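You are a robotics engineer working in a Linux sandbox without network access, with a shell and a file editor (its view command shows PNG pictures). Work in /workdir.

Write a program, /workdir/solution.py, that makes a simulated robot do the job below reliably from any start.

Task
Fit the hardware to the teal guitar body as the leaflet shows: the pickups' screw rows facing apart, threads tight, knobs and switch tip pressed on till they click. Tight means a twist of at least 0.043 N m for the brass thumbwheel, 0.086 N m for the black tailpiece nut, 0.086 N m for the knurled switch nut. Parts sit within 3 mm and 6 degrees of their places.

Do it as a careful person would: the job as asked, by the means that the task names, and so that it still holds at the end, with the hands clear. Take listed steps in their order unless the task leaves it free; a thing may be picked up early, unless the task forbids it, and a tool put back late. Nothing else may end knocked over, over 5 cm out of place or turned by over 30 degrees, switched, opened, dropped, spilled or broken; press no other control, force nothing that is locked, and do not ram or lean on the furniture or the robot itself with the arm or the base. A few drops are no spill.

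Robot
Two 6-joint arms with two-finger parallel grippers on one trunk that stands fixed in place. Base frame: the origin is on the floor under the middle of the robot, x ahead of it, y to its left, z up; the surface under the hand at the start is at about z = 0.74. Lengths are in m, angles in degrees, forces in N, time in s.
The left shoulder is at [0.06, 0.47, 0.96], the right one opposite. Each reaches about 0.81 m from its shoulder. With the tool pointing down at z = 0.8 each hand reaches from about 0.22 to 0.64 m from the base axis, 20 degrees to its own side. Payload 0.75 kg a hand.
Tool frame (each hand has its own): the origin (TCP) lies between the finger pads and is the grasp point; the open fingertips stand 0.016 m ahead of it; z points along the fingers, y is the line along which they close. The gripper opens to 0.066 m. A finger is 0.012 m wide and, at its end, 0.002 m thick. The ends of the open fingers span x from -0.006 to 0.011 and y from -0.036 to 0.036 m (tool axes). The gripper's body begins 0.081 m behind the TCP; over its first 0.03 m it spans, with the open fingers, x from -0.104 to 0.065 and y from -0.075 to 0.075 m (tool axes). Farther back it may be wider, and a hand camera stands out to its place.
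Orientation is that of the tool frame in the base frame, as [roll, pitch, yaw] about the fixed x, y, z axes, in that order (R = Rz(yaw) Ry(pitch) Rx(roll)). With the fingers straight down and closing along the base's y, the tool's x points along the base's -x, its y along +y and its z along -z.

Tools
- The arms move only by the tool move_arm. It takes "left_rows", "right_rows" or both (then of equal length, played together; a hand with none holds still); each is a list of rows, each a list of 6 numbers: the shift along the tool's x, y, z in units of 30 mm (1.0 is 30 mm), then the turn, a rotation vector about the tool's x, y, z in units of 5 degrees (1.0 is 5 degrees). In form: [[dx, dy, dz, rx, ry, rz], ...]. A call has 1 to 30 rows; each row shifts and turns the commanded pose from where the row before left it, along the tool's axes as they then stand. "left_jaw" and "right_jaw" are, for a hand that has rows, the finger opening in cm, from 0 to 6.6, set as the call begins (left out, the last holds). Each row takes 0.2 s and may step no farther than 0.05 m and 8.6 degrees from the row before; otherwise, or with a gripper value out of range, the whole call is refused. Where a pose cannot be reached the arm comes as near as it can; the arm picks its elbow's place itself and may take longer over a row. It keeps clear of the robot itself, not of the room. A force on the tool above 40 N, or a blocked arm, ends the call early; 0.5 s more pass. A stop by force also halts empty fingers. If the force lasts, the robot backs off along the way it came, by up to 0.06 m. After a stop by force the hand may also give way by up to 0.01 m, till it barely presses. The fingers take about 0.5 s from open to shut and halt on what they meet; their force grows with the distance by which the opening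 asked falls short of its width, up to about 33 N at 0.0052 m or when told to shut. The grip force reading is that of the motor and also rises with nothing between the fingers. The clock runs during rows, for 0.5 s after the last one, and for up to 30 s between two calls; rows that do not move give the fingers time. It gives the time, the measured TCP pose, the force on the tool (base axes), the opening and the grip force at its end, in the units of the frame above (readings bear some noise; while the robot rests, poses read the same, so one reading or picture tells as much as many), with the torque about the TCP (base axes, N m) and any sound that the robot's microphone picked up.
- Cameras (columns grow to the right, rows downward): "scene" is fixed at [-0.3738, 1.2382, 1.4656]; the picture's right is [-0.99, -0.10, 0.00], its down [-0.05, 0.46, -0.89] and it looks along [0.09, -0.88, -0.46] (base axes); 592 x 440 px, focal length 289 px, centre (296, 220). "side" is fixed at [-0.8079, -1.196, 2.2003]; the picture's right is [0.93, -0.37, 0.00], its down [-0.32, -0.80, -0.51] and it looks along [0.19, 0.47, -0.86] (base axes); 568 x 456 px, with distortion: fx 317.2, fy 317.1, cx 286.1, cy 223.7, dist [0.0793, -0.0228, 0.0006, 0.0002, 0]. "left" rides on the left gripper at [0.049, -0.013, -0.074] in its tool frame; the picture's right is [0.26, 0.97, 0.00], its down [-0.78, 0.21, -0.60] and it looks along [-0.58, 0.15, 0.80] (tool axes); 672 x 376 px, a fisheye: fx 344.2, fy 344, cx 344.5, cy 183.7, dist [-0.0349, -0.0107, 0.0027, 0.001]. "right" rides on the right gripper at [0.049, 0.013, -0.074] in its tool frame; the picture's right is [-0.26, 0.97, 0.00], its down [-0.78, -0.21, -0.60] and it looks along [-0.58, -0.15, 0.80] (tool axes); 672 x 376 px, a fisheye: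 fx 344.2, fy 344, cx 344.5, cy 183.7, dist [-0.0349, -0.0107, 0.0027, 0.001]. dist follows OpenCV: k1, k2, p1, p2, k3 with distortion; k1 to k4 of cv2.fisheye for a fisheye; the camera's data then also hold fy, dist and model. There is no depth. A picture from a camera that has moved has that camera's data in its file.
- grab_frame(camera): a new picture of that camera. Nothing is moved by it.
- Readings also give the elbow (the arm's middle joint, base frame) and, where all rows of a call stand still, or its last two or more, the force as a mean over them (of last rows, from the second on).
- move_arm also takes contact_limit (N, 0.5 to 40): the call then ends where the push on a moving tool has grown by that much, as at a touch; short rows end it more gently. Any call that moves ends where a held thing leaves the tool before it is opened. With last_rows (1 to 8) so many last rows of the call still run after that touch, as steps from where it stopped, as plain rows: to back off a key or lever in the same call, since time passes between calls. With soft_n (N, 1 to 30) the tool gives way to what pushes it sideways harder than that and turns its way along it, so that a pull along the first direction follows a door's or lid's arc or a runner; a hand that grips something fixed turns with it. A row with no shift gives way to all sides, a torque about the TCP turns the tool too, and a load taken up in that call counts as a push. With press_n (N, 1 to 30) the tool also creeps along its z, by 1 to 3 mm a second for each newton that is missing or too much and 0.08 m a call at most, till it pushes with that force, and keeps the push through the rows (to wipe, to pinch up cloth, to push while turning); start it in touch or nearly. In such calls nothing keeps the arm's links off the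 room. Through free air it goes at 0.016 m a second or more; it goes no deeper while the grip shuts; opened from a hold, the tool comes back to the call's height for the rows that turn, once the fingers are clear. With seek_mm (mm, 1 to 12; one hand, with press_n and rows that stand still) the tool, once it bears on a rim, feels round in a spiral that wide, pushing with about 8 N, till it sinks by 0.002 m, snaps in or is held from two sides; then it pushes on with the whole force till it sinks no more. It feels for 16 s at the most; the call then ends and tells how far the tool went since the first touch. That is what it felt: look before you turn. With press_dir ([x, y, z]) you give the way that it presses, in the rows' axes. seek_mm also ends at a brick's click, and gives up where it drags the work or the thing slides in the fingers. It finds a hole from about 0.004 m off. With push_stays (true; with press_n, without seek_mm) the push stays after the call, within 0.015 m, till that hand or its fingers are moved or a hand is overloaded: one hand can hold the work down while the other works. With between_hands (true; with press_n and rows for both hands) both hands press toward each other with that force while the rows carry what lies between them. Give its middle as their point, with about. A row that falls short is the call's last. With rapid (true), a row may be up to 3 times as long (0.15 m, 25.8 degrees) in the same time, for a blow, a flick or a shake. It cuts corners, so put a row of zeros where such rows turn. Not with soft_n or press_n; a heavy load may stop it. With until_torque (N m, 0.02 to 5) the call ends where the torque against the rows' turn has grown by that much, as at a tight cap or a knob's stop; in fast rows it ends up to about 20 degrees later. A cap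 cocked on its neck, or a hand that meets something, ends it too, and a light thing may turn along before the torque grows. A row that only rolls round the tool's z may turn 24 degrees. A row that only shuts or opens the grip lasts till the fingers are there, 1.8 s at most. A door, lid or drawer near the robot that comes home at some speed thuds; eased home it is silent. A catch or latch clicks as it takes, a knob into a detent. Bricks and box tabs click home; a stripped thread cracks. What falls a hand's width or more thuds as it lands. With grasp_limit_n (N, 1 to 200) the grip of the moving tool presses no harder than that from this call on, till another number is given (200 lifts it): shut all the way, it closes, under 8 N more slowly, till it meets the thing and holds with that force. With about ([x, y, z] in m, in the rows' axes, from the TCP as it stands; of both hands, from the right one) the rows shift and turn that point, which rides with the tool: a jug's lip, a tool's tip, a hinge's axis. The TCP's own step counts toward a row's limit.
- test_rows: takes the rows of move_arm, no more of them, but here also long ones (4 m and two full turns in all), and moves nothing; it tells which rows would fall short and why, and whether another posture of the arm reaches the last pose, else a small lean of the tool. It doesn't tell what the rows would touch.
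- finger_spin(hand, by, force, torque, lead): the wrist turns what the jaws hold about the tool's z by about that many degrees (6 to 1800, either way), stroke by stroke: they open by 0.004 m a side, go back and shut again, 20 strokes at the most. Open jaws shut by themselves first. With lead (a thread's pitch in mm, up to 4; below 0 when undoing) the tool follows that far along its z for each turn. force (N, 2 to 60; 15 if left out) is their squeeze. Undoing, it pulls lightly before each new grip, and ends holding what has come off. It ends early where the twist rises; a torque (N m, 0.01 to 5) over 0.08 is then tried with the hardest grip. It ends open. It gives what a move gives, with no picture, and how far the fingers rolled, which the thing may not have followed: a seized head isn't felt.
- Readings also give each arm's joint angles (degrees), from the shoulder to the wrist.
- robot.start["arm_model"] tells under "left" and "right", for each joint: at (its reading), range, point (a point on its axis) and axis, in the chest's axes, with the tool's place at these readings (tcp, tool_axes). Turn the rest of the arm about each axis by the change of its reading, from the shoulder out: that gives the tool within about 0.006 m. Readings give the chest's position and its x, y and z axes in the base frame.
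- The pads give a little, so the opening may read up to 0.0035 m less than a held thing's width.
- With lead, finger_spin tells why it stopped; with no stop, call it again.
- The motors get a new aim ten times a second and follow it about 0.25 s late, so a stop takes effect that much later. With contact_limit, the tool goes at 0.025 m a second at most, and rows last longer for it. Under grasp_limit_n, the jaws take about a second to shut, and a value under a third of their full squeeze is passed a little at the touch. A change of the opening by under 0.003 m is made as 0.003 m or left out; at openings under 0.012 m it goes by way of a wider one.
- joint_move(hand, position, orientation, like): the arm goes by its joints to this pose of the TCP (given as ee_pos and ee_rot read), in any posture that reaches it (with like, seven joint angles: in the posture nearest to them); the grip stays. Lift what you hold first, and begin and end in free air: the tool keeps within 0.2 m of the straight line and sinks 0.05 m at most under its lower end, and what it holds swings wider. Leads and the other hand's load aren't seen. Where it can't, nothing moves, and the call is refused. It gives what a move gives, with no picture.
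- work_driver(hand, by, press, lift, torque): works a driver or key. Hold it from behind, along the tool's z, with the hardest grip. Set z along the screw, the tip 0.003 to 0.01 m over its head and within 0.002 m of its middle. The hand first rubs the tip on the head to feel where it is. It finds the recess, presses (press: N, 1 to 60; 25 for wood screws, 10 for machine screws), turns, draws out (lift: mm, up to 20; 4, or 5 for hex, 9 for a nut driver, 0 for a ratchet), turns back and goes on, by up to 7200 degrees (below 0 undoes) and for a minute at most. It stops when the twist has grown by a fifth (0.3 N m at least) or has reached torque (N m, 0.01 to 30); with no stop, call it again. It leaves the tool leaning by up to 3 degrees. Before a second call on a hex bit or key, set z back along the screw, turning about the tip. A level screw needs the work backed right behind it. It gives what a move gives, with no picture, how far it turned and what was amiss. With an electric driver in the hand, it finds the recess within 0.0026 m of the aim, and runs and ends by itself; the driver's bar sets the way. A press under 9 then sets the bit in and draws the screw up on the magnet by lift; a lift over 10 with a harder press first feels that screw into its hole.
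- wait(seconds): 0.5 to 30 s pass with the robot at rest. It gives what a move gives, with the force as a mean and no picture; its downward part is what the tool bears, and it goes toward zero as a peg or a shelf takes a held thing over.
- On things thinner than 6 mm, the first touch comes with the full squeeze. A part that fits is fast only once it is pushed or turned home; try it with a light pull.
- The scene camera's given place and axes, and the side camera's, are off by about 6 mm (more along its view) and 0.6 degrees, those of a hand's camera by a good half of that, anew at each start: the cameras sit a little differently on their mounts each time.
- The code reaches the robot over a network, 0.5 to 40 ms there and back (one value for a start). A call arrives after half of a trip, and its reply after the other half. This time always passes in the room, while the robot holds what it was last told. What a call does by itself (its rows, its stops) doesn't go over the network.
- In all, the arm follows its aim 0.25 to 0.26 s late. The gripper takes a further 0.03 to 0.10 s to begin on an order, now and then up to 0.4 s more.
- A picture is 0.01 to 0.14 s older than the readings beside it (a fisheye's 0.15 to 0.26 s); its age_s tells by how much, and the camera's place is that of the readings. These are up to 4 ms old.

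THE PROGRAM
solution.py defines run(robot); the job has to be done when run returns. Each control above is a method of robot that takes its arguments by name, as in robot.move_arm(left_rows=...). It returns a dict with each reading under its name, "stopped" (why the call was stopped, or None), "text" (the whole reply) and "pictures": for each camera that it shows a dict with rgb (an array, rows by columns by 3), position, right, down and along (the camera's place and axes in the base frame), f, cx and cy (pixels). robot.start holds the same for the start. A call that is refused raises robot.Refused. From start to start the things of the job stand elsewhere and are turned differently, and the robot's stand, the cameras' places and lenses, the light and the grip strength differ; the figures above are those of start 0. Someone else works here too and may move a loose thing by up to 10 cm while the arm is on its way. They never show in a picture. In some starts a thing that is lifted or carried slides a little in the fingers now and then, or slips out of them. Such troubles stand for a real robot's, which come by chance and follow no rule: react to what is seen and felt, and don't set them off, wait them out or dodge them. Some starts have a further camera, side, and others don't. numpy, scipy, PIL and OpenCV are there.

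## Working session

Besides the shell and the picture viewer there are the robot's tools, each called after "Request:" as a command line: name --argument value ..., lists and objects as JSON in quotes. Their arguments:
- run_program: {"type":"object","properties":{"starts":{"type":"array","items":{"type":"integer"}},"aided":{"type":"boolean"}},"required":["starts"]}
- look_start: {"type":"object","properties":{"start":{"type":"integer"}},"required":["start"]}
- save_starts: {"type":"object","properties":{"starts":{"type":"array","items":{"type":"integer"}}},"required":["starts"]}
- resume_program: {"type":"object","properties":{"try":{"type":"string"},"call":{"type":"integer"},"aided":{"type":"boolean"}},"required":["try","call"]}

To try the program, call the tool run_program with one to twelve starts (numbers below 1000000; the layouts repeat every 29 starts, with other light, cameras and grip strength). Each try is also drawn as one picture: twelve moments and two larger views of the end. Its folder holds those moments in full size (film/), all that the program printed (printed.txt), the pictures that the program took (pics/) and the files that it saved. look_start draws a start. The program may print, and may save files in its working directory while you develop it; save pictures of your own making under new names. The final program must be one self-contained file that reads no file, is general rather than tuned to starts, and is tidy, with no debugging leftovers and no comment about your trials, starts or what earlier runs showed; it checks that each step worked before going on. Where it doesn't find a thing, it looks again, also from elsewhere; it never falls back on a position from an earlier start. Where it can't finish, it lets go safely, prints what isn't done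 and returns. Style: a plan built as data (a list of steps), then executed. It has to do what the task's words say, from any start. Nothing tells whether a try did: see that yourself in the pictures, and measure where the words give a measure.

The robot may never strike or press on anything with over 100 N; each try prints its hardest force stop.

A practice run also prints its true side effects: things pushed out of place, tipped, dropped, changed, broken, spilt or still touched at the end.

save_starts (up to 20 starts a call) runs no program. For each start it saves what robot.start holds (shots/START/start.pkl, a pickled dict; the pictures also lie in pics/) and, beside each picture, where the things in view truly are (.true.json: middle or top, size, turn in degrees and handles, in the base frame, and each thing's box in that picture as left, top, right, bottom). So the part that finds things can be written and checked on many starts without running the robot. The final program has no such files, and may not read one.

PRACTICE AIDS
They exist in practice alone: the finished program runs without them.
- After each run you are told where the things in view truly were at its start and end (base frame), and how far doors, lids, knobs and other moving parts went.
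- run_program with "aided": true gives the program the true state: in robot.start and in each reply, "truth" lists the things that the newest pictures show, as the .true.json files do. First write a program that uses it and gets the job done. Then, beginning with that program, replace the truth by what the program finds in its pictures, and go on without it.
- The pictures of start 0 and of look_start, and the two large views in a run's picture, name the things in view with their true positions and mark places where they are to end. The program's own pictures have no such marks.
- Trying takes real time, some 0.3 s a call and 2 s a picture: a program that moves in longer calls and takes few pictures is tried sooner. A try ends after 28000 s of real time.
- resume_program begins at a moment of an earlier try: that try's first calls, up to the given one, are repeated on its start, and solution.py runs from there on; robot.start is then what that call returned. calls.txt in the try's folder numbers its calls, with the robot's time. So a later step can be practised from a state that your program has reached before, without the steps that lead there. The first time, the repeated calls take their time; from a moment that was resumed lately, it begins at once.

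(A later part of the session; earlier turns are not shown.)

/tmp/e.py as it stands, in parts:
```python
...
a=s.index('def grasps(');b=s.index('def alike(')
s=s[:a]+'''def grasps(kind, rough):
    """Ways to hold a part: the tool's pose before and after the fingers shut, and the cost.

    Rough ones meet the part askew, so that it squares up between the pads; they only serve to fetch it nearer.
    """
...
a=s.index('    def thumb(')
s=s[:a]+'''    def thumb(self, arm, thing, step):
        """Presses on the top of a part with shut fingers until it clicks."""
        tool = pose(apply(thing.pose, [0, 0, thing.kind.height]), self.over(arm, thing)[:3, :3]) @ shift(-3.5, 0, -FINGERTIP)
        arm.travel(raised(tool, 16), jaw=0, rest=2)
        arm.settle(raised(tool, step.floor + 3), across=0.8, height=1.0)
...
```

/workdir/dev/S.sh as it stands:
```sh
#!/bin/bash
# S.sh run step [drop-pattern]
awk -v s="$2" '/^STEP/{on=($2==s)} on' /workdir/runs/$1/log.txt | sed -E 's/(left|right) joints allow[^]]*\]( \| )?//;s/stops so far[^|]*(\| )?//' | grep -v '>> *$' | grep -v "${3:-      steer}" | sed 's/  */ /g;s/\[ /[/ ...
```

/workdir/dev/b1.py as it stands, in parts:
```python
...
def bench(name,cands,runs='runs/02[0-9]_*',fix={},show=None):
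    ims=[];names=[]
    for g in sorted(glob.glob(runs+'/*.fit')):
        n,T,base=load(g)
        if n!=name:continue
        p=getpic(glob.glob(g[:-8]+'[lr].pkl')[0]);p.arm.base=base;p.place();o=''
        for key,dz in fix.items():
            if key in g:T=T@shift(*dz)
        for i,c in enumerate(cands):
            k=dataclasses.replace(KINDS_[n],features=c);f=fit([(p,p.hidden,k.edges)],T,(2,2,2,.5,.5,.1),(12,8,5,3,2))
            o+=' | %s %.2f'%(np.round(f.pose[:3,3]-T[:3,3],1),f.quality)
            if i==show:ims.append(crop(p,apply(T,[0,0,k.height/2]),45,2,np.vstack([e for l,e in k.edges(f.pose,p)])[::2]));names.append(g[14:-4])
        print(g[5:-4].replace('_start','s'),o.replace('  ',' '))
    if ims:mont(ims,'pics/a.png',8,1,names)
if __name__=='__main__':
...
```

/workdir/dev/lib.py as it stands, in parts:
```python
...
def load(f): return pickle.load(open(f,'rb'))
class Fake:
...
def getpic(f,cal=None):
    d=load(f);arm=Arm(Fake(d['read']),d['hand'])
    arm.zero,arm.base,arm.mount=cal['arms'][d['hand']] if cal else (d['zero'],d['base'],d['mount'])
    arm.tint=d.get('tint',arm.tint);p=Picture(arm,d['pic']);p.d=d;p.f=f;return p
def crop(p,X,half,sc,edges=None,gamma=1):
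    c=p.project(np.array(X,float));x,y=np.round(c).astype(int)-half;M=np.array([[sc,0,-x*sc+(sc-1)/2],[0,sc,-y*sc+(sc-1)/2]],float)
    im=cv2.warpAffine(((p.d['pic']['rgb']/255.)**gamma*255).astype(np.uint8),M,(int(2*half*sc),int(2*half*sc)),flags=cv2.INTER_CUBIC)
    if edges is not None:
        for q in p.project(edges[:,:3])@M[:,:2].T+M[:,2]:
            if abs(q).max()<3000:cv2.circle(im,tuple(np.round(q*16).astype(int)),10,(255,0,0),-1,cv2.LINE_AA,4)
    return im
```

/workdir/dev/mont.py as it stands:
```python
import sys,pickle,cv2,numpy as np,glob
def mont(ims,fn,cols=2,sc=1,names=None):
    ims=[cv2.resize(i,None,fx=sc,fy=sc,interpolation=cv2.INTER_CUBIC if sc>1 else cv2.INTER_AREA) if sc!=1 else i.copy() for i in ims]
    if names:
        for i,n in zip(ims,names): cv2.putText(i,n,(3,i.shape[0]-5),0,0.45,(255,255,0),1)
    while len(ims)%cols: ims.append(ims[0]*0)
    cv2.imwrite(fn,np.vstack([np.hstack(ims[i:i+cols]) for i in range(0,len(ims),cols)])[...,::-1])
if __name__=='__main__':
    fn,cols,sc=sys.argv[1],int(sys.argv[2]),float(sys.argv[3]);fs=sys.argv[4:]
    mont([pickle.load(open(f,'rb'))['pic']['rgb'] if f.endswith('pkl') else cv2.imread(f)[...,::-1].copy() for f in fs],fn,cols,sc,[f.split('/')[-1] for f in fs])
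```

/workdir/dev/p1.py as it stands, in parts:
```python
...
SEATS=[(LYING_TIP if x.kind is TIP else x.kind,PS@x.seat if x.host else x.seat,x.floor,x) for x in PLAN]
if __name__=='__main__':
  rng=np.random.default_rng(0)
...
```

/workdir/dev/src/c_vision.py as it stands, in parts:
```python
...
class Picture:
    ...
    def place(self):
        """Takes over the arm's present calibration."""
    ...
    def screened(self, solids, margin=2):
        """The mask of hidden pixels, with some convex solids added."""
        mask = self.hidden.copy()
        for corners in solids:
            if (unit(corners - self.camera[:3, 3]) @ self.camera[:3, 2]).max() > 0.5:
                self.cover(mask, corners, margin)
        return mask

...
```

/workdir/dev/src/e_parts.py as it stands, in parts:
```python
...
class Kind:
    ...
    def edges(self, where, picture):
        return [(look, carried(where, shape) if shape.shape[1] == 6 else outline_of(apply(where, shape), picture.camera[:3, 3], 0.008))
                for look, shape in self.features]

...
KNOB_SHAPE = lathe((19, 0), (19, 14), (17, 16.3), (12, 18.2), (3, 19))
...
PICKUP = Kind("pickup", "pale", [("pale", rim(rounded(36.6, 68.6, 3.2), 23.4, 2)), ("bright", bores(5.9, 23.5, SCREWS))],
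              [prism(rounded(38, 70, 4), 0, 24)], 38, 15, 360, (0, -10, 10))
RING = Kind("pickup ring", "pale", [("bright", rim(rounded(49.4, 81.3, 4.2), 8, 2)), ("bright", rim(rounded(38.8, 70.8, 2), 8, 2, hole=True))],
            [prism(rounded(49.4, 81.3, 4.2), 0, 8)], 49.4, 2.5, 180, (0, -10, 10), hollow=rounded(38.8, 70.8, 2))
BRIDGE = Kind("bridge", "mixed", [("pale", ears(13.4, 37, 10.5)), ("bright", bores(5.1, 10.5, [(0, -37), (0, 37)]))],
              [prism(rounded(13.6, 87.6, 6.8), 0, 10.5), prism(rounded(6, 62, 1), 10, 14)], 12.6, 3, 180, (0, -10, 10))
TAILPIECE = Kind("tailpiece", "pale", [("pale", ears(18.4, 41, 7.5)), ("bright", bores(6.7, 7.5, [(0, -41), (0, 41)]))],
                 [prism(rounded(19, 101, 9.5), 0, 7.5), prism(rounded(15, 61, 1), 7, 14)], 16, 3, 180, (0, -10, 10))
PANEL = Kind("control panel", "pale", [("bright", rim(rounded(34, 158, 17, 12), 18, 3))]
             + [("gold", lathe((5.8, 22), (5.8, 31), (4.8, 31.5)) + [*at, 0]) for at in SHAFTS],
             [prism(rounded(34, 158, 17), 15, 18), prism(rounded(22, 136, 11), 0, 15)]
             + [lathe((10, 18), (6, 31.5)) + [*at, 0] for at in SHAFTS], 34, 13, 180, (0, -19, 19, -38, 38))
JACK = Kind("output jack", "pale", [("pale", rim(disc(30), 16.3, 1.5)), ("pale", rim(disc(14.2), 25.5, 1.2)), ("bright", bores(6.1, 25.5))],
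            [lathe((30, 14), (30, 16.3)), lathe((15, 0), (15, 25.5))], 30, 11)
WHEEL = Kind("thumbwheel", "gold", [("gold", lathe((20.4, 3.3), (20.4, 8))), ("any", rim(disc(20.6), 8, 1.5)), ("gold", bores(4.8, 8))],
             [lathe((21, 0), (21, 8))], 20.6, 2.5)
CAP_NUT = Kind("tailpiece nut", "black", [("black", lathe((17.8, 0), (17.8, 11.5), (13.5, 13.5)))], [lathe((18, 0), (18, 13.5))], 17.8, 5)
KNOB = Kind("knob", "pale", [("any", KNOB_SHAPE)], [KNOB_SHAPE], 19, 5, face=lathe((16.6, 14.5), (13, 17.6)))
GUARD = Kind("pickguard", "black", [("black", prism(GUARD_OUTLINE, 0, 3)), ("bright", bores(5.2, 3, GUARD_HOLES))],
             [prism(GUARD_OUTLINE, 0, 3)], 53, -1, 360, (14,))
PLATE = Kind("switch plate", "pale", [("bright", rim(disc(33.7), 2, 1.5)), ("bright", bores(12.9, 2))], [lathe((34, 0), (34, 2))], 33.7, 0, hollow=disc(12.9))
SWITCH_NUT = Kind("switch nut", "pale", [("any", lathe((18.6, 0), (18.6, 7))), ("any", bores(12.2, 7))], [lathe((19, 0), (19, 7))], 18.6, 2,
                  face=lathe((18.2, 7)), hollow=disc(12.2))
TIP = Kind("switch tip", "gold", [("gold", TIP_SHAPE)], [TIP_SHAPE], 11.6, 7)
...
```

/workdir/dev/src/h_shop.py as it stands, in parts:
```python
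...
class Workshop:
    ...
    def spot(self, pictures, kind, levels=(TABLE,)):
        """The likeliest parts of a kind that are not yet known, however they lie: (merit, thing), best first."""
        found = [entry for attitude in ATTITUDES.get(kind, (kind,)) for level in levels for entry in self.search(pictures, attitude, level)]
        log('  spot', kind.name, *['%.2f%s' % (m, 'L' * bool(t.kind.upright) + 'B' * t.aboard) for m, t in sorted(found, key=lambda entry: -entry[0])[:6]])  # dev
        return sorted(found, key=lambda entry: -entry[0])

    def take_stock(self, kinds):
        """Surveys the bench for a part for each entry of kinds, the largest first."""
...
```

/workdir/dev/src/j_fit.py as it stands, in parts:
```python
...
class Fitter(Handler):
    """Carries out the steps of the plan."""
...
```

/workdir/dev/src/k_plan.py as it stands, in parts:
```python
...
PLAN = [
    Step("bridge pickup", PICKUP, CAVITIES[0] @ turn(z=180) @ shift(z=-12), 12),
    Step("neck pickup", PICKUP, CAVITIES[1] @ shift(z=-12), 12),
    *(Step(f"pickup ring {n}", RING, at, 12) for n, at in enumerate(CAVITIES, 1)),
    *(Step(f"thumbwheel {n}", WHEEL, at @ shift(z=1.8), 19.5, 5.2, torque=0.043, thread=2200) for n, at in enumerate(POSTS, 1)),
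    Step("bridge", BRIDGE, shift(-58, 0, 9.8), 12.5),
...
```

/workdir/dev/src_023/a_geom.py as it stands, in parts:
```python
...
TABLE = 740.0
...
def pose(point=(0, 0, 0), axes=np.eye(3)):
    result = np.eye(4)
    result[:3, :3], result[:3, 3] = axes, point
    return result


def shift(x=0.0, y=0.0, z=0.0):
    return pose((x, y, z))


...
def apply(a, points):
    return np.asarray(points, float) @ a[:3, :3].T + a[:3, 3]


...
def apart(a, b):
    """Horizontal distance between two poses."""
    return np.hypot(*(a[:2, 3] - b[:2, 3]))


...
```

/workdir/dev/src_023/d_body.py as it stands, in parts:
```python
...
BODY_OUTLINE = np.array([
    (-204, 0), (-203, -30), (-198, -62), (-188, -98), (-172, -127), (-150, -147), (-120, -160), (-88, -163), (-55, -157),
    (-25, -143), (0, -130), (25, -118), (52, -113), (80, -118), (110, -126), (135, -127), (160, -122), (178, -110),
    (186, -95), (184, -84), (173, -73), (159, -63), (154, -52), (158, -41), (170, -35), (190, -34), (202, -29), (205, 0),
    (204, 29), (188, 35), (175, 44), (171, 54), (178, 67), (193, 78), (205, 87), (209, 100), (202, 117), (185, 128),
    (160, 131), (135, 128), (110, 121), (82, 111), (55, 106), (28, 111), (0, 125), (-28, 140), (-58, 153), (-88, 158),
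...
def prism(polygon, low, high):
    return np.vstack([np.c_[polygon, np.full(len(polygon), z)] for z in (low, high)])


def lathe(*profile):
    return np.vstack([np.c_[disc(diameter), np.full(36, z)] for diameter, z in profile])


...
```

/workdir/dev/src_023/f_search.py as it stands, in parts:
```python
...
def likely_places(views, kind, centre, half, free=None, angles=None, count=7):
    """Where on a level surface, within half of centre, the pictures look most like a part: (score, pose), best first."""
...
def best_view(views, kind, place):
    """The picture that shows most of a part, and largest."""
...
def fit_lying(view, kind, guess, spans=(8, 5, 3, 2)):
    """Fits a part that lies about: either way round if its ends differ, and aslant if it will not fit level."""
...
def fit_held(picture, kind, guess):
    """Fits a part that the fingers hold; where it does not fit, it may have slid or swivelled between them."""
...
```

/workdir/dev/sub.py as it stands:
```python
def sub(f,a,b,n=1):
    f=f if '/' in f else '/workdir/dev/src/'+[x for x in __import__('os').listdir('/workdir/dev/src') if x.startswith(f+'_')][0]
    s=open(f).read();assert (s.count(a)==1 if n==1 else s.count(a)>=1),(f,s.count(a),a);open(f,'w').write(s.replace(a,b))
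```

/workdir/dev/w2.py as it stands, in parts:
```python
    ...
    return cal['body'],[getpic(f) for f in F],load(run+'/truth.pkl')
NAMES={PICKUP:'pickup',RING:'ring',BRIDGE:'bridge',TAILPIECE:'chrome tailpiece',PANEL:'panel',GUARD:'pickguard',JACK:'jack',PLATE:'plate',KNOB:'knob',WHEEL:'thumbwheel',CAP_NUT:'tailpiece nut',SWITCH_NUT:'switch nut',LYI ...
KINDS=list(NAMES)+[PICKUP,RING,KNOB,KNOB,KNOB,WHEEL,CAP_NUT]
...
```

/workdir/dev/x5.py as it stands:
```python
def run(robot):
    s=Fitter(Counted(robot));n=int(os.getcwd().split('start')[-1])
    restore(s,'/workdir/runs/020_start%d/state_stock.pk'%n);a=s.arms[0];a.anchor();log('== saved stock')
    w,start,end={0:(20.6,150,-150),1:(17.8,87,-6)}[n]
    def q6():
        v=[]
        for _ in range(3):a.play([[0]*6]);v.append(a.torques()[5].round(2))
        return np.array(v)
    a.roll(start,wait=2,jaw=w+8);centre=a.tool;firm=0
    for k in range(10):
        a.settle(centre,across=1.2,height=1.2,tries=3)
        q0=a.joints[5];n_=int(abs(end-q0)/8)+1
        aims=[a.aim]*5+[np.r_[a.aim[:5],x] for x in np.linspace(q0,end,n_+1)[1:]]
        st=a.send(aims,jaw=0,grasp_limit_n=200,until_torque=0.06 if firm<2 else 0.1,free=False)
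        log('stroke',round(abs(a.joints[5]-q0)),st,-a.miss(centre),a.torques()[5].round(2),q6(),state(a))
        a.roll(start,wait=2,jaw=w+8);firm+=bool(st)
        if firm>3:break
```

```bash
cd /workdir; F='      steer\|  body \|in hand\|inspect\|  at \|  shut\|  put \| leg \| spot'; for s in 43 34 47 48; do for k in 8 9; do echo "=== $s"; dev/S.sh 024_start$s $k "$F" | awk '/stroke /{n++; if(n>2 && $3!="T"){next}} /strokes/{n=0} {print}' | cut -c1-130| head -22; done; done
```

```text
=== 43
STEP 8 tailpiece nut 1 t0
 over [-0.29 -0.11 10.68 -0.8 -0.04 0.04] t849 #461 gap 16.7 ff 26 F [8. -7. 3.] 
 in [-1.05 -0.65 5.65 -0.41 0.15 0.] t851 #463 gap 17.0 ff 26 F [8. -5. 3.] 
 down [-1.05 -0.65 5.65 -0.41 0.15 0.] t851 #463 gap 17.0 ff 26 F [8. -5. 3.] 
 strokes -105 -156 lean 0
TROUBLE the fingers did not get around the tailpiece nut t868 #476 gap 27.5 ff 0 F [6. -2. 9.] 
 relocated p84 tailpiece nut [-1.3 -2.1 6.7 2. 0.2 -0.] 60/117
 over [-0.13 -0.08 11.17 -0.82 -0.22 0.25] t907 #508 gap 16.7 ff 26 F [-14. 10. -0.] 
 in [1.24 1.19 7.15 -0.72 -0.32 0.14] t909 #510 gap 16.7 ff 26 F [13. -9. 7.] 
 down [1.15 1.25 7.03 -0.62 -0.42 0.13] t911 #512 gap 16.7 ff 26 F [13. -12. 9.] 
 strokes -105 -156 lean 0
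 stroke 50 [1.14 0.51 0.92] -0.08 t928 #524 gap 17.0 ff 26 F [5. -1. 2.] 
 stroke 100 [0.84 0.8 0.03] -0.05 t931 #526 gap 16.0 ff 26 F [1. 2. -0.] 
 #641 >> stopped in row 11 (left hand): the torque grew by the amount asked
 stroke 2292 T [-1.33 1.03 -0.51] 0.11 t1147 #642 gap 16.7 ff 26 F [3. -2. 2.] 
 #645 >> stopped in row 7 (left hand): the torque grew by the amount asked
 stroke 2298 T [-1.18 -0.65 1.01] 0.04 t1153 #646 gap 16.7 ff 26 F [2. -2. 0.] 
 #648 >> stopped in row 7 (left hand): the torque grew by the amount asked
 stroke 2304 T [-0.79 -0.15 1.] 0.1 t1157 #649 gap 16.7 ff 26 F [-0. -0. 0.] 
 released p89 tailpiece nut [0.4 0.5 -0.2 -0.3 -0.1 0.] 34/48
 truth [([-110.0, 43.0, 16.0], [9, 22], -125.0, 0)]
== saved 8 call 653
=== 43
STEP 9 tailpiece nut 2 t0
 over [0.03 -0.03 11.17 -0.19 -0.19 0.19] t1216 #688 gap 17.0 ff 26 F [5. -4. -0.] 
 in [-0.54 1.05 6.44 0.01 -0.2 0.27] t1218 #690 gap 17.0 ff 26 F [6. -6. 3.] 
 down [-0.54 1.05 6.44 0.01 -0.2 0.27] t1218 #690 gap 17.0 ff 26 F [6. -6. 3.] 
 strokes 81 -6 lean 0
 stroke 87 [-3.25 1.5 -2.92] -0.06 t1231 #698 gap 17.0 ff 26 F [-4. 4. 6.] 
 stroke 173 [-2.19 1.18 0.33] -0.08 t1238 #702 gap 15.6 ff 26 F [-9. 5. 4.] 
 #805 >> stopped in row 15 (left hand): the torque grew by the amount asked
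 stroke 2149 T [-0.36 1.16 -0.15] 0.07 t1418 #806 gap 16.7 ff 25 F [-1. 1. -1.] 
 #808 >> stopped in row 7 (left hand): the torque grew by the amount asked
 stroke 2164 T [-3.34 -1.23 0.03] 0.12 t1423 #809 gap 16.3 ff 26 F [-4. 4. -1.] 
 #816 >> stopped in row 15 (left hand): the torque grew by the amount asked
 stroke 2237 T [-5.06 3.92 -0.38] -0.07 t1435 #817 gap 14.3 ff 26 F [-6. 4. 1.] 
 #822 >> stopped in row 15 (left hand): the torque grew by the amount asked
 stroke 2303 T [-10.42 6.16 -1.37] 0.02 t1446 #823 gap 0.0 ff 19 F [-8. 7. 4.] 
TROUBLE the tailpiece nut is not in the fingers t1446 #823 gap 0.0 ff 19 F [-8. 7. 4.] 
 relocated p97 tailpiece nut [0.1 0.6 0.8 -0.2 -2.2 -0.] 81/99
 strokes 81 -9 lean 0
 #837 >> stopped in row 9 (left hand): the torque grew by the amount asked
 stroke 57 T [-1.3 -0.53 1.23] 0.05 t1469 #838 gap 16.7 ff 26 F [-3. 3. -1.] 
 #844 >> stopped in row 7 (left hand): the torque grew by the amount asked
 stroke 66 T [0.58 1.53 1.57] 0.07 t1478 #845 gap 16.7 ff 26 F [-2. 2. -0.] 
=== 34
STEP 8 tailpiece nut 1 t0
 over [0.05 -0.16 10.75 -0.05 -0.12 -0.17] t826 #425 gap 16.4 ff 33 F [-1. 1. 4.] 
 in [1.27 0.03 6.05 0.06 -0.22 -0.17] t827 #426 gap 16.4 ff 33 F [2. -2. 6.] 
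 down [1.27 0.03 6.05 0.06 -0.22 -0.17] t827 #426 gap 16.4 ff 33 F [2. -2. 6.] 
 strokes -96 -156 lean 0
 stroke 59 [0.67 0.21 2.2] 0.01 t849 #442 gap 16.7 ff 33 F [8. -4. 8.] 
 stroke 119 [0.56 0.32 2.29] -0.02 t858 #449 gap 16.4 ff 33 F [11. -8. 10.] 
 #528 >> stopped in row 11 (left hand): the torque grew by the amount asked
 stroke 2170 T [0.86 0.32 -1.56] 0.11 t1019 #529 gap 16.4 ff 33 F [9. -7. 4.] 
 #533 >> stopped in row 7 (left hand): the torque grew by the amount asked
 stroke 2182 T [1.08 0.61 0.43] 0.12 t1025 #534 gap 16.4 ff 33 F [9. -6. 2.] 
 #536 >> stopped in row 7 (left hand): the torque grew by the amount asked
 stroke 2185 T [1.47 1. 0.03] 0.18 t1030 #537 gap 16.4 ff 33 F [-6. 5. 0.] 
 released p79 tailpiece nut [0.7 -0. -0.4 -0.1 -0.3 -0.] 41/47
 truth [([-111.0, 42.0, 16.0], [9, 22], -71.0, 0)]
== saved 8 call 541
=== 34
STEP 9 tailpiece nut 2 t0
 over [0.29 0.06 10.22 0.24 0.03 -0.18] t1079 #566 gap 16.7 ff 33 F [-0. -0. 5.] 
 in [-0.03 0.61 6.62 0.34 0.03 -0.18] t1080 #567 gap 16.7 ff 33 F [1. -2. 4.] 
 down [-0.12 0.41 5.22 0.34 0.03 -0.18] t1081 #568 gap 16.7 ff 33 F [4. -2. 7.] 
 strokes 90 6 lean 0
 stroke 84 [-3.59 0.92 -1.85] 0.01 t1098 #579 gap 15.7 ff 33 F [2. -1. 3.] 
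 stroke 168 [-2.59 0.34 -0.05] 0.0 t1104 #582 gap 15.7 ff 33 F [-15. 10. 3.] 
 #667 >> stopped in row 7 (left hand): the torque grew by the amount asked
 stroke 2259 T [-0.68 -0.27 0.09] 0.12 t1276 #668 gap 16.4 ff 34 F [0. 0. 1.] 
 #670 >> stopped in row 7 (left hand): the torque grew by the amount asked
 stroke 2271 T [-1.18 -0.59 0.08] 0.14 t1280 #671 gap 16.4 ff 32 F [-1. 0. 1.] 
 #673 >> stopped in row 7 (left hand): the torque grew by the amount asked
 stroke 2285 T [-1.59 -0.89 0.08] 0.12 t1285 #674 gap 16.4 ff 33 F [-0. -0. 1.] 
 released p86 tailpiece nut [0.2 -0. 0.2 -0.3 -0. 0.] 24/48
 truth [([-110.0, 43.0, 16.0], [9, 22], -72.0, 0), ([-111.0, -39.0, 16.0], [9, 22], -131.0, 0)]
== saved 9 call 678
=== 47
STEP 8 tailpiece nut 1 t0
 over [0.11 -0.32 11.01 -0.62 -0.03 0.12] t1039 #604 gap 16.6 ff 34 F [7. -7. 2.] 
 in [1.1 -0.13 5.75 -0.23 -0.13 0.17] t1040 #605 gap 16.6 ff 33 F [11. -9. 6.] 
 down [1.1 -0.13 5.75 -0.23 -0.13 0.17] t1040 #605 gap 16.6 ff 33 F [11. -9. 6.] 
 strokes -99 -156 lean 0
 stroke 56 [0.32 0.82 2.73] -0.04 t1059 #620 gap 16.3 ff 33 F [-10. 9. 8.] 
 stroke 112 [1.54 0.56 -0.9] -0.09 t1068 #627 gap 15.8 ff 34 F [8. -2. 1.] 
 #778 >> stopped in row 7 (left hand): the torque grew by the amount asked
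 stroke 2374 T [-0.19 0.7 0.81] 0.13 t1310 #779 gap 16.3 ff 33 F [-6. 6. -2.] 
 #781 >> stopped in row 8 (left hand): the torque grew by the amount asked
 stroke 2396 T [0.94 1.12 0.58] 0.18 t1316 #782 gap 16.3 ff 33 F [-6. 4. 0.] 
 #784 >> stopped in row 7 (left hand): the torque grew by the amount asked
 stroke 2402 T [1.63 1.73 0.36] 0.12 t1320 #785 gap 16.5 ff 33 F [-9. 7. -1.] 
 released p146 tailpiece nut [0.6 0.1 1.1 -0. -0. -0.] 30/48
 truth [([-111.0, 43.0, 16.0], [9, 22], 12.0, 0)]
== saved 8 call 789
=== 47
STEP 9 tailpiece nut 2 t0
TROUBLE the tailpiece nut is not where it was t1421 #871 gap 65.5 ff 0 F [19. -15. -1.] 
TROUBLE the tailpiece nut is not where it was t1517 #956 gap 65.5 ff 0 F [19. -15. -3.] 
TROUBLE the tailpiece nut is not where it was t1616 #1041 gap 65.5 ff 0 F [19. -14. -3.] 
TROUBLE the tailpiece nut is not where it was t1713 #1126 gap 65.5 ff 0 F [19. -14. -2.] 
TROUBLE the tailpiece nut is not where it was t1812 #1211 gap 65.5 ff 0 F [19. -14. -2.] 
TROUBLE the tailpiece nut is not where it was t1911 #1296 gap 65.5 ff 0 F [20. -15. -2.] 
TROUBLE the tailpiece nut is not where it was t2012 #1381 gap 65.5 ff 0 F [19. -13. -2.] 
FAILED 9 the tailpiece nut could not be fitted
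 truth [([-111.0, 43.0, 16.0], [9, 22], 12.0, 0)]
== saved 9 call 1383
=== 48
STEP 8 tailpiece nut 1 t0
 over [0.3 -0.25 11.58 -0.46 -0.07 0.06] t953 #561 gap 16.8 ff 34 F [-17. 15. 1.] 
 in [-0.44 0.91 6.87 -0.58 0.13 0.01] t954 #562 gap 16.8 ff 33 F [-6. 4. 2.] 
 down [-0.16 1.17 4.77 -0.49 0.33 0.06] t955 #563 gap 16.8 ff 33 F [11. -9. 1.] 
 strokes -93 -156 lean 6
 stroke 62 [0.86 0.57 1.97] -0.02 t975 #578 gap 16.8 ff 33 F [3. -2. 3.] 
 stroke 124 [1.39 1.02 2.17] 0.0 t979 #580 gap 16.4 ff 33 F [-1. 1. 2.] 
TROUBLE the fingers did not get around the tailpiece nut t994 #593 gap 25.6 ff 0 F [17. -15. 8.] 
 relocated p84 tailpiece nut [0.5 0.2 6.3 0.4 1.1 -0.] 93/118
 strokes -93 -156 lean 6
 stroke 62 [0.91 -0.09 1.75] -0.08 t1018 #611 gap 16.8 ff 34 F [11. -5. 6.] 
 stroke 124 [1.18 0.07 -1.45] -0.05 t1026 #617 gap 15.6 ff 33 F [-17. 17. -1.] 
 #766 >> stopped in row 10 (left hand): the torque grew by the amount asked
 stroke 1972 T [-0.63 0.86 2.1] 0.11 t1243 #767 gap 16.4 ff 33 F [-4. 4. 0.] 
 #774 >> stopped in row 6 (left hand): the torque grew by the amount asked
 stroke 1973 T [0.05 -0.33 2.82] 0.08 t1252 #775 gap 16.8 ff 33 F [-14. 11. -3.] 
 #782 >> stopped in row 6 (left hand): the torque grew by the amount asked
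 stroke 1974 T [0.1 -0.02 1.63] 0.09 t1262 #783 gap 16.8 ff 33 F [17. -16. 4.] 
 released p85 tailpiece nut [0.5 0.3 0.2 0.3 -0. -0.] 31/45
 truth [([-110.0, 43.0, 16.0], [9, 22], -108.0, 0)]
== saved 8 call 787
=== 48
STEP 9 tailpiece nut 2 t0
 over [-0.08 0.9 11.74 -0.83 0.07 0.47] t1327 #829 gap 16.8 ff 33 F [-14. 14. 0.] 
 in [0.1 -0.23 6.41 -0.63 0.08 0.47] t1328 #830 gap 16.8 ff 33 F [7. -6. 3.] 
 down [0.1 -0.23 6.41 -0.63 0.08 0.47] t1328 #830 gap 16.8 ff 33 F [7. -6. 3.] 
 strokes 96 3 lean 0
 stroke 92 [-0.97 -1.8 1.6] -0.0 t1348 #845 gap 16.0 ff 34 F [-9. 8. 1.] 
 stroke 184 [-1.05 -1.03 0.91] -0.02 t1358 #852 gap 16.0 ff 34 F [-8. 6. 3.] 
TROUBLE the fingers did not get around the tailpiece nut t1393 #879 gap 25.6 ff 0 F [-11. 8. 1.] 
 relocated p94 tailpiece nut [-0.5 -0.2 5.5 -2.1 3.9 0.] 80/103
 #895 >> stopped in row 5 (left hand): the held thing left the tool
TROUBLE the left arm was stopped on its way: stopped in row 5 (left hand): the held thing left the tool
 relocated p98 tailpiece nut [0.3 0.5 4.8 1.1 -1.3 -0.] 86/115
 strokes 96 6 lean 0
 stroke 89 [-3.7 1.11 -1.76] -0.05 t1437 #909 gap 15.6 ff 33 F [-14. 15. 4.] 
 stroke 179 [-3.04 0.41 -1.17] -0.08 t1444 #913 gap 15.6 ff 33 F [1. -4. 3.] 
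TROUBLE the fingers did not get around the tailpiece nut t1482 #939 gap 25.6 ff 0 F [-12. 11. 3.] 
 relocated p100 tailpiece nut [-1.9 -0.4 4.9 -4.8 13.1 -0.] 70/100
 #953 >> stopped in row 5 (left hand): the held thing left the tool
TROUBLE the left arm was stopped on its way: stopped in row 5 (left hand): the held thing left the tool
 relocated p104 tailpiece nut [0.2 -0.4 2.8 -3.7 -0.8 0.1] 83/115
 strokes 96 9 lean 0
 stroke 86 [-4.38 2.29 -1.72] -0.05 t1524 #966 gap 15.6 ff 33 F [3. -5. 6.] 
```

```bash
cd /workdir; for s in 29 32 36 43 47 48 55 34; do echo "== $s"; sed -n '1,/saved stock/p' runs/024_start$s/log.txt | grep spot | sed 's/  spot //' | awk '{n=0;o="";for(i=1;i<=NF;i++){if($i~/^[0-9]/){n++; if(n<=5)o=o" "$i}else o=o" "$i}; if(o~/nut|knob|tip|wheel|plate/)printf "%s |",o}'; echo; done; dev/S.sh 024_start47 9 '      steer\|  body' | head -24
```

```text
== 29
 switch plate 0.93 0.21 0.03 | thumbwheel 0.87 0.80 0.28 | switch nut 0.70 0.21 0.16 0.15 0.15 | knob 0.86 0.86 0.64 0.58 0.28 | tailpiece nut 0.77 0.11 0.09 0.09 0.09 | switch tip 0.68L 0.13 0.11 0.10L 0.08L |
== 32
 switch plate 0.88 0.17 0.05 0.04 0.03 | thumbwheel 0.83 0.70 0.33 0.03 | switch nut 0.75 0.23 0.18 0.11 0.11 | knob 0.90 0.81 0.69 0.61 0.48 | tailpiece nut 0.85 0.12 0.09 0.07 0.06 | switch tip 0.70L 0.17 0.11L 0.11 0.08 |
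== 36
 switch plate 0.85 0.16 0.12 0.06 0.05 | thumbwheel 0.76 0.68 0.24 0.05 0.04 | switch nut 0.71 0.14 0.13 0.12 0.08 | knob 0.49 0.48 0.47 0.41 0.36 | tailpiece nut 0.79 0.72 0.11 0.09 0.08 | switch tip 0.78L 0.19 0.14 0.13L 0.12L |
== 43
 switch plate 0.80 0.34 0.13 0.03 0.02 | thumbwheel 0.69 0.59 0.21 0.05 | switch nut 0.65 0.19 0.17 0.12 0.09 | knob 0.63 0.57 0.49 0.41 0.32 | tailpiece nut 0.72 0.63 0.24 0.08 0.07 | switch tip 0.86L 0.23 0.18L 0.15 0.13L |
== 47
 switch plate 0.55 0.27 0.08 0.03 | thumbwheel 0.90 0.79 0.16 0.03 | switch nut 0.76 0.22 0.17 0.17 0.17 | knob 0.71 0.68 0.51 0.49 0.34 | tailpiece nut 0.82 0.12 0.12 0.09 0.07 | switch tip 0.84L 0.21L 0.20 0.15 0.10L |
== 48
 switch plate 0.60 0.15 0.07 0.05 0.02 | thumbwheel 0.84 0.37 0.23 0.05 0.04 | switch nut 0.72 0.24 0.14 0.14 0.09 | knob 0.49 0.43 0.41 0.28 0.16 | tailpiece nut 0.79 0.76 0.12 0.11 0.08 | switch tip 0.84L 0.41 0.13 0.12L 0.12L |
== 55
 switch plate 0.89 0.21 0.06 0.05 0.04 | thumbwheel 0.77 0.21 0.19 0.04 | switch nut 0.90 0.26 0.18 0.12 0.11 | knob 0.72 0.50 0.49 0.38 0.20 | tailpiece nut 0.79 0.66 0.13 0.12 0.08 | switch tip 0.77L 0.32 0.26L 0.23 0.18 |
== 34
 switch plate 0.91 0.26 0.06 0.04 0.04 | thumbwheel 0.92 0.89 0.22 0.05 0.04 | switch nut 0.80 0.23 0.19 0.10 0.09 | knob 0.80 0.74 0.72 0.37 0.09 | tailpiece nut 0.78 0.77 0.14 0.09 0.08 | switch tip 0.79L 0.28 0.10L 0.08L 0.08L |
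STEP 9 tailpiece nut 2 t0
 spot tailpiece nut 0.19B 0.11 0.09 0.09 0.07 0.06B
 spot tailpiece nut 0.15 0.15B 0.14 0.11 0.09 0.08
 spot tailpiece nut 0.39B 0.19B 0.14 0.14 0.14 0.12B
 leg left last cost 0.1 lean 0 t1417 #869 gap 65.5 ff 0 F [-25. 14. -2.] 
 inspect p185 tailpiece nut [0. 0. 0. 0. 0. 0.] 0/30
TROUBLE the tailpiece nut is not where it was t1421 #871 gap 65.5 ff 0 F [19. -15. -1.] 
 spot tailpiece nut 0.10 0.06 0.06 0.06 0.06 0.06
 spot tailpiece nut 0.17B 0.11 0.11 0.09B 0.08B 0.08B
 spot tailpiece nut 0.16B 0.12 0.11 0.10 0.10 0.08
 spot tailpiece nut 0.38B 0.20B 0.12 0.09B 0.08B 0.08
 leg left last cost 0.0 lean 0 t1513 #954 gap 65.5 ff 0 F [-13. 7. 0.] 
 inspect p225 tailpiece nut [0. 0. 0. 0. 0. 0.] 0/29
TROUBLE the tailpiece nut is not where it was t1517 #956 gap 65.5 ff 0 F [19. -15. -3.] 
 spot tailpiece nut 0.09 0.08 0.07 0.07 0.05B 0.05
 spot tailpiece nut 0.21B 0.14 0.11 0.08 0.08 0.07B
 spot tailpiece nut 0.18B 0.14 0.12 0.10 0.10 0.09
 spot tailpiece nut 0.39B 0.38B 0.22B 0.14B 0.09 0.08
 leg left last cost 0.0 lean 0 t1611 #1039 gap 65.5 ff 0 F [-25. 14. -2.] 
 inspect p265 tailpiece nut [0. 0. 0. 0. 0. 0.] 0/34
TROUBLE the tailpiece nut is not where it was t1616 #1041 gap 65.5 ff 0 F [19. -14. -3.] 
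 spot tailpiece nut 0.08 0.07 0.07 0.06 0.05 0.05B
 spot tailpiece nut 0.16B 0.10 0.09 0.09 0.07B 0.07B
 spot tailpiece nut 0.16B 0.14 0.11 0.11 0.08 0.08
```

```bash
cd /workdir; cat > dev/st.py <<'E'
from lib import *
import re
NAMES={'covered pickup':PICKUP,'cream pickup ring':RING,'six-saddle bridge':BRIDGE,'chrome tailpiece':TAILPIECE,'cream control panel':PANEL,'output jack':JACK,'round switch plate':PLATE,'black pickguard':GUARD,'brass thumbwheel':WHEEL,'black tailpiece nut':CAP_NUT,'chrome dome knob':KNOB}
def kind_of(t):
    n=t['name'];return NAMES.get(n) or (SWITCH_NUT if 'switch nut' in n else TIP if 'tip' in n else None)
def stock(run):
    d=load(run+'/state_stock.pk');fs=sorted(glob.glob(run+'/[0-9][0-9][0-9][lr].pkl'))[:d['count']]
    ps=[getpic(f) for f in fs[-17:]]
    T=[]
    for f in fs:
        for t in load(f).get('truth') or []:
            k=kind_of(t);c=np.array(t['centre'])*1000
            if k and not any(k is k2 and np.hypot(*(c-c2)[:2])<15 for k2,c2 in T):T.append((k,c))
    F=Fitter(Fake(ps[0].d['read']));F.body=d['body'];F.survey_bench=lambda aside=0:ps
    return F,ps,T
if __name__=='__main__':
  import lib
  for run in sys.argv[1:]:
    F,ps,T=stock(run);o='';spot=F.spot
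    def sp(pictures,kind,levels=(TABLE,)):
        global o
        r=spot(pictures,kind,levels);n=[x.kind for x in PLAN].count(kind);w=''
        for m,t in r[:n+1]:
            near=min(T,key=lambda e:np.hypot(*(e[1][:2]-t.pose[:2,3])));dist=np.hypot(*(near[1][:2]-t.pose[:2,3]))
            w+=' %.2f%s'%(m,'' if dist<14 and near[0] is kind else '(%s)'%near[0].name[-5:] if dist<14 else '?')
        if kind.radius<20:o+=' |'+kind.name.replace('tailpiece','cap').replace('switch','sw')[:7]+w
        return r
    F.spot=sp;F.take_stock([x.kind for x in PLAN]);print(run[5:].replace('_start','s'),len(T),len(F.things)-1,o,flush=True)
E
cat > /tmp/s.py <<'E'
from sub import sub
sub('h','key=lambda kind: (-round(kind.radius, 1), kind.hollow is None)):','key=lambda kind: (kind is KNOB, -kind.radius)):')
E
PYTHONPATH=dev:$PYTHONPATH python3 /tmp/s.py; cat > dev/par.sh <<'E'
#!/bin/bash
# par.sh script args...  (splits args over two processes)
s=$1; shift; a=(); b=(); i=0; for x in "$@"; do if ((i++%2)); then b+=("$x"); else a+=("$x"); fi; done
cd /workdir; export OMP_NUM_THREADS=1 OPENBLAS_NUM_THREADS=1; python3 $s "${a[@]}" >/tmp/o1 2>&1 & python3 $s "${b[@]}" >/tmp/o2 2>&1; wait; cat /tmp/o1 /tmp/o2
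E
chmod +x dev/par.sh; time dev/par.sh dev/st.py runs/023_* runs/024_*
```

```text
023s0 20 20  |sw plat 0.85 0.22( jack) |output  0.60 0.12(knob) |thumbwh 0.79 0.76 0.28(h tip) |sw nut 0.72 0.17(knob) |cap nut 0.73 0.68 0.12? |sw tip 0.70 0.12 |knob 0.73 0.44 0.34 0.31 0.11?
023s18 20 20  |sw plat 0.58 0.25( jack) |output  0.63 0.08(knob) |thumbwh 0.92 0.87 0.20(h tip) |sw nut 0.77 0.21(knob) |cap nut 0.79 0.74 0.16? |sw tip 0.81 0.22 |knob 0.61 0.56 0.53 0.44 0.07?
023s3 19 20  |sw plat 0.89 0.15( jack) |output  0.53 0.13(knob) |thumbwh 0.86 0.82 0.30? |sw nut 0.76 0.26(knob) |cap nut 0.79 0.78 0.08? |sw tip 0.74? 0.20? |knob 0.89 0.83 0.46 0.40 0.24?
024s29 20 19  |sw plat 0.93 0.21( jack) |output  0.61 0.10(knob) |thumbwh 0.87 0.80 0.28(h tip) |sw nut 0.70 0.21(knob) |cap nut 0.77 0.75 0.11? |sw tip 0.68 0.13 |knob 0.86 0.86 0.58 0.28 0.10?
024s34 20 20  |sw plat 0.91 0.26( jack) |output  0.60 0.13(knob) |thumbwh 0.92 0.89 0.22(h tip) |sw nut 0.80 0.23(knob) |cap nut 0.78 0.77 0.14? |sw tip 0.79 0.28 |knob 0.80 0.74 0.72 0.37 0.09?
024s43 20 20  |sw plat 0.80 0.34( jack) |output  0.60 0.10(knob) |thumbwh 0.69 0.59 0.21(h tip) |sw nut 0.65 0.19(knob) |cap nut 0.72 0.63 0.24? |sw tip 0.86 0.23 |knob 0.63 0.57 0.49 0.41 0.27?
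024s48 20 19  |sw plat 0.60 0.15? |output  0.63 0.10(knob) |thumbwh 0.84 0.37 0.23(h tip) |sw nut 0.72 0.24(knob) |cap nut 0.79 0.76 0.12? |sw tip 0.84 0.41 |knob 0.49 0.43 0.41 0.28 0.16(h nut)
023s14 20 20  |sw plat 0.92 0.36( jack) |output  0.62 0.09(knob) |thumbwh 0.69 0.58 0.26(h tip) |sw nut 0.82 0.17(knob) |cap nut 0.75 0.68 0.07? |sw tip 0.83 0.23 |knob 0.78 0.54 0.48 0.40 0.21?
023s2 18 20  |sw plat 0.85 0.34( jack) |output  0.60 0.13(knob) |thumbwh 0.83 0.80 0.25? |sw nut 0.73? 0.21? |cap nut 0.77 0.71 0.14? |sw tip 0.76? 0.31? |knob 0.84 0.60 0.46 0.39 0.19?
023s7 18 20  |sw plat 0.92 0.15? |output  0.69 0.10? |thumbwh 0.78 0.75 0.22? |sw nut 0.84 0.14(knob) |cap nut 0.82 0.71 0.17? |sw tip 0.81? 0.25? |knob 0.62 0.57 0.47? 0.36 0.15(h nut)
024s32 19 20  |sw plat 0.88 0.17( jack) |output  0.54 0.13(knob) |thumbwh 0.83 0.70 0.33? |sw nut 0.75 0.23(knob) |cap nut 0.85 0.76 0.12? |sw tip 0.70? 0.17? |knob 0.90 0.81 0.61 0.48 0.16?
024s36 19 20  |sw plat 0.85 0.16? |output  0.67 0.11? |thumbwh 0.76 0.68 0.24? |sw nut 0.71 0.14(knob) |cap nut 0.79 0.72 0.11? |sw tip 0.78? 0.19? |knob 0.49 0.48 0.47 0.41 0.25(h nut)
024s47 20 20  |sw plat 0.55 0.27( jack) |output  0.61 0.11(knob) |thumbwh 0.90 0.79 0.16(h tip) |sw nut 0.76 0.22(knob) |cap nut 0.82 0.79 0.12? |sw tip 0.84 0.21 |knob 0.71 0.68 0.49 0.34 0.14?
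024s55 20 19  |sw plat 0.89 0.21? |output  0.59 0.10(knob) |thumbwh 0.77 0.21 0.19(h tip) |sw nut 0.90 0.26(knob) |cap nut 0.79 0.66 0.13? |sw tip 0.77 0.32(wheel) |knob 0.72 0.50 0.49 0.38 0.20(wheel)
real	3m18.339s
user	6m19.744s
sys	0m2.054s
```

```bash
cd /workdir; cat > /tmp/k.py <<'E'
from st import *
ims=[];names=[]
for run,kind in [('024_start29',KNOB),('024_start48',KNOB),('024_start34',KNOB),('023_start0',KNOB),('024_start48',WHEEL),('024_start55',WHEEL)]:
    F,ps,T=stock('runs/'+run)
    views=[(p,p.screened([apply(F.body,prism(BODY_OUTLINE,-40,0))])) for p in ps]
    for k,c in T:
        if k is not kind:continue
        L=likely_places(views,k,np.r_[c[:2],TABLE],(14,14),count=1)
        sc,pl=L[0] if L else (0,shift(*c[:2],TABLE))
        v=best_view(views,k,pl);f=fit_lying(v,k,pl)
        ims.append(crop(v[0],apply(f.pose,[0,0,9]),30,3,np.vstack([e for l,e in k.edges(f.pose,v[0])])[::2]));names.append('%s %.2f q%.2f'%(run[9:],sc,f.quality))
mont(ims,'pics/a.png',8,1,names)
E
PYTHONPATH=dev:$PYTHONPATH python3 /tmp/k.py
```

```text
(no output)
```

View /workdir/pics/a.png

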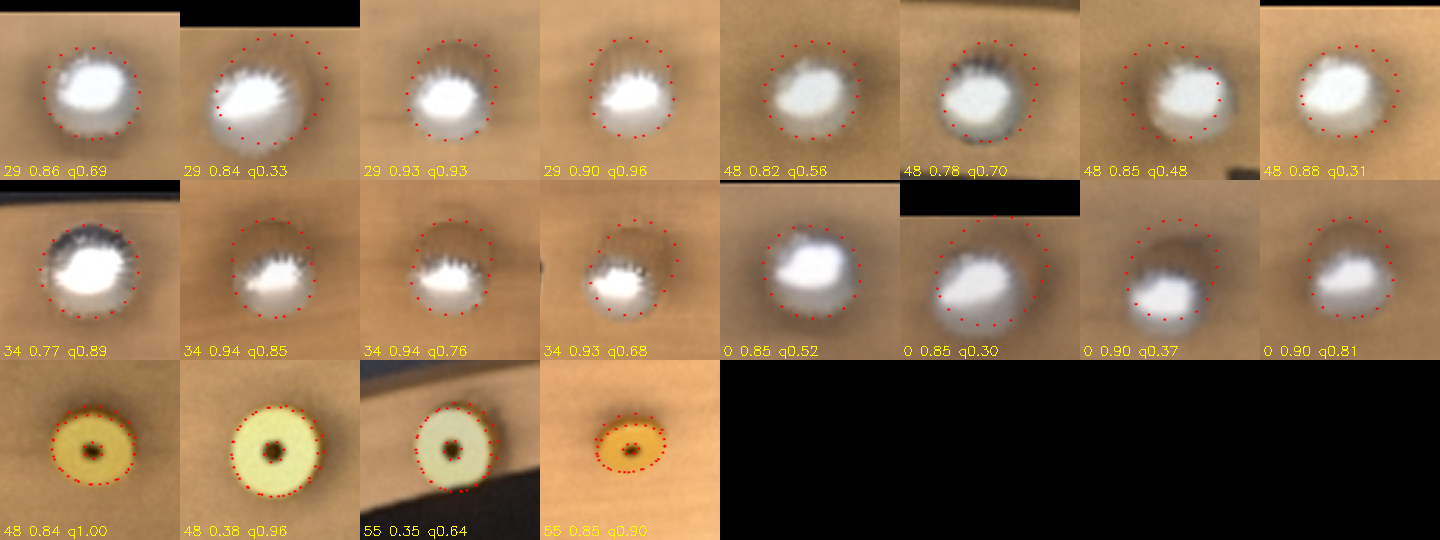

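```bash
cd /workdir; cat > /tmp/k2.py <<'E'
from lib import *
import dataclasses
DOME=lathe((18.4,14.5),(17,16.3),(12,18.2),(3,19))
C=[[('any',KNOB_SHAPE)],[('pale',DOME)],[('pale',DOME),('any',KNOB_SHAPE)]]
ims=[];names=[];show=int(sys.argv[1])
G=[g for g in sorted(glob.glob('runs/024_*/*.fit')) if load(g)[0]=='knob' and sys.argv[2] in g]
print(len(G))
for g in G[::int(sys.argv[3])][:32]:
    n,T,base=load(g);p=getpic(glob.glob(g[:-8]+'[lr].pkl')[0]);p.arm.base=base;p.place()
    k=dataclasses.replace(KNOB,features=C[show])
    f=fit_held(p,k,T) if '_in ' in g else fit_lying((p,p.hidden),k,T,(20,14,8,5,3,2))
    ims.append(crop(p,apply(T,[0,0,10]),50,1.8,np.vstack([e for l,e in k.edges(f.pose,p)])[::2]));names.append(g[14:-8]+' q%.2f d%.1f'%(f.quality,apart(f.pose,T)))
mont(ims,'pics/a.png',8,1,names)
E
PYTHONPATH=dev:$PYTHONPATH python3 /tmp/k2.py 1 _ins 2; cp pics/a.png pics/b.png; PYTHONPATH=dev:$PYTHONPATH python3 /tmp/k2.py 1 '_in ' 3
```

```text
58
87
```

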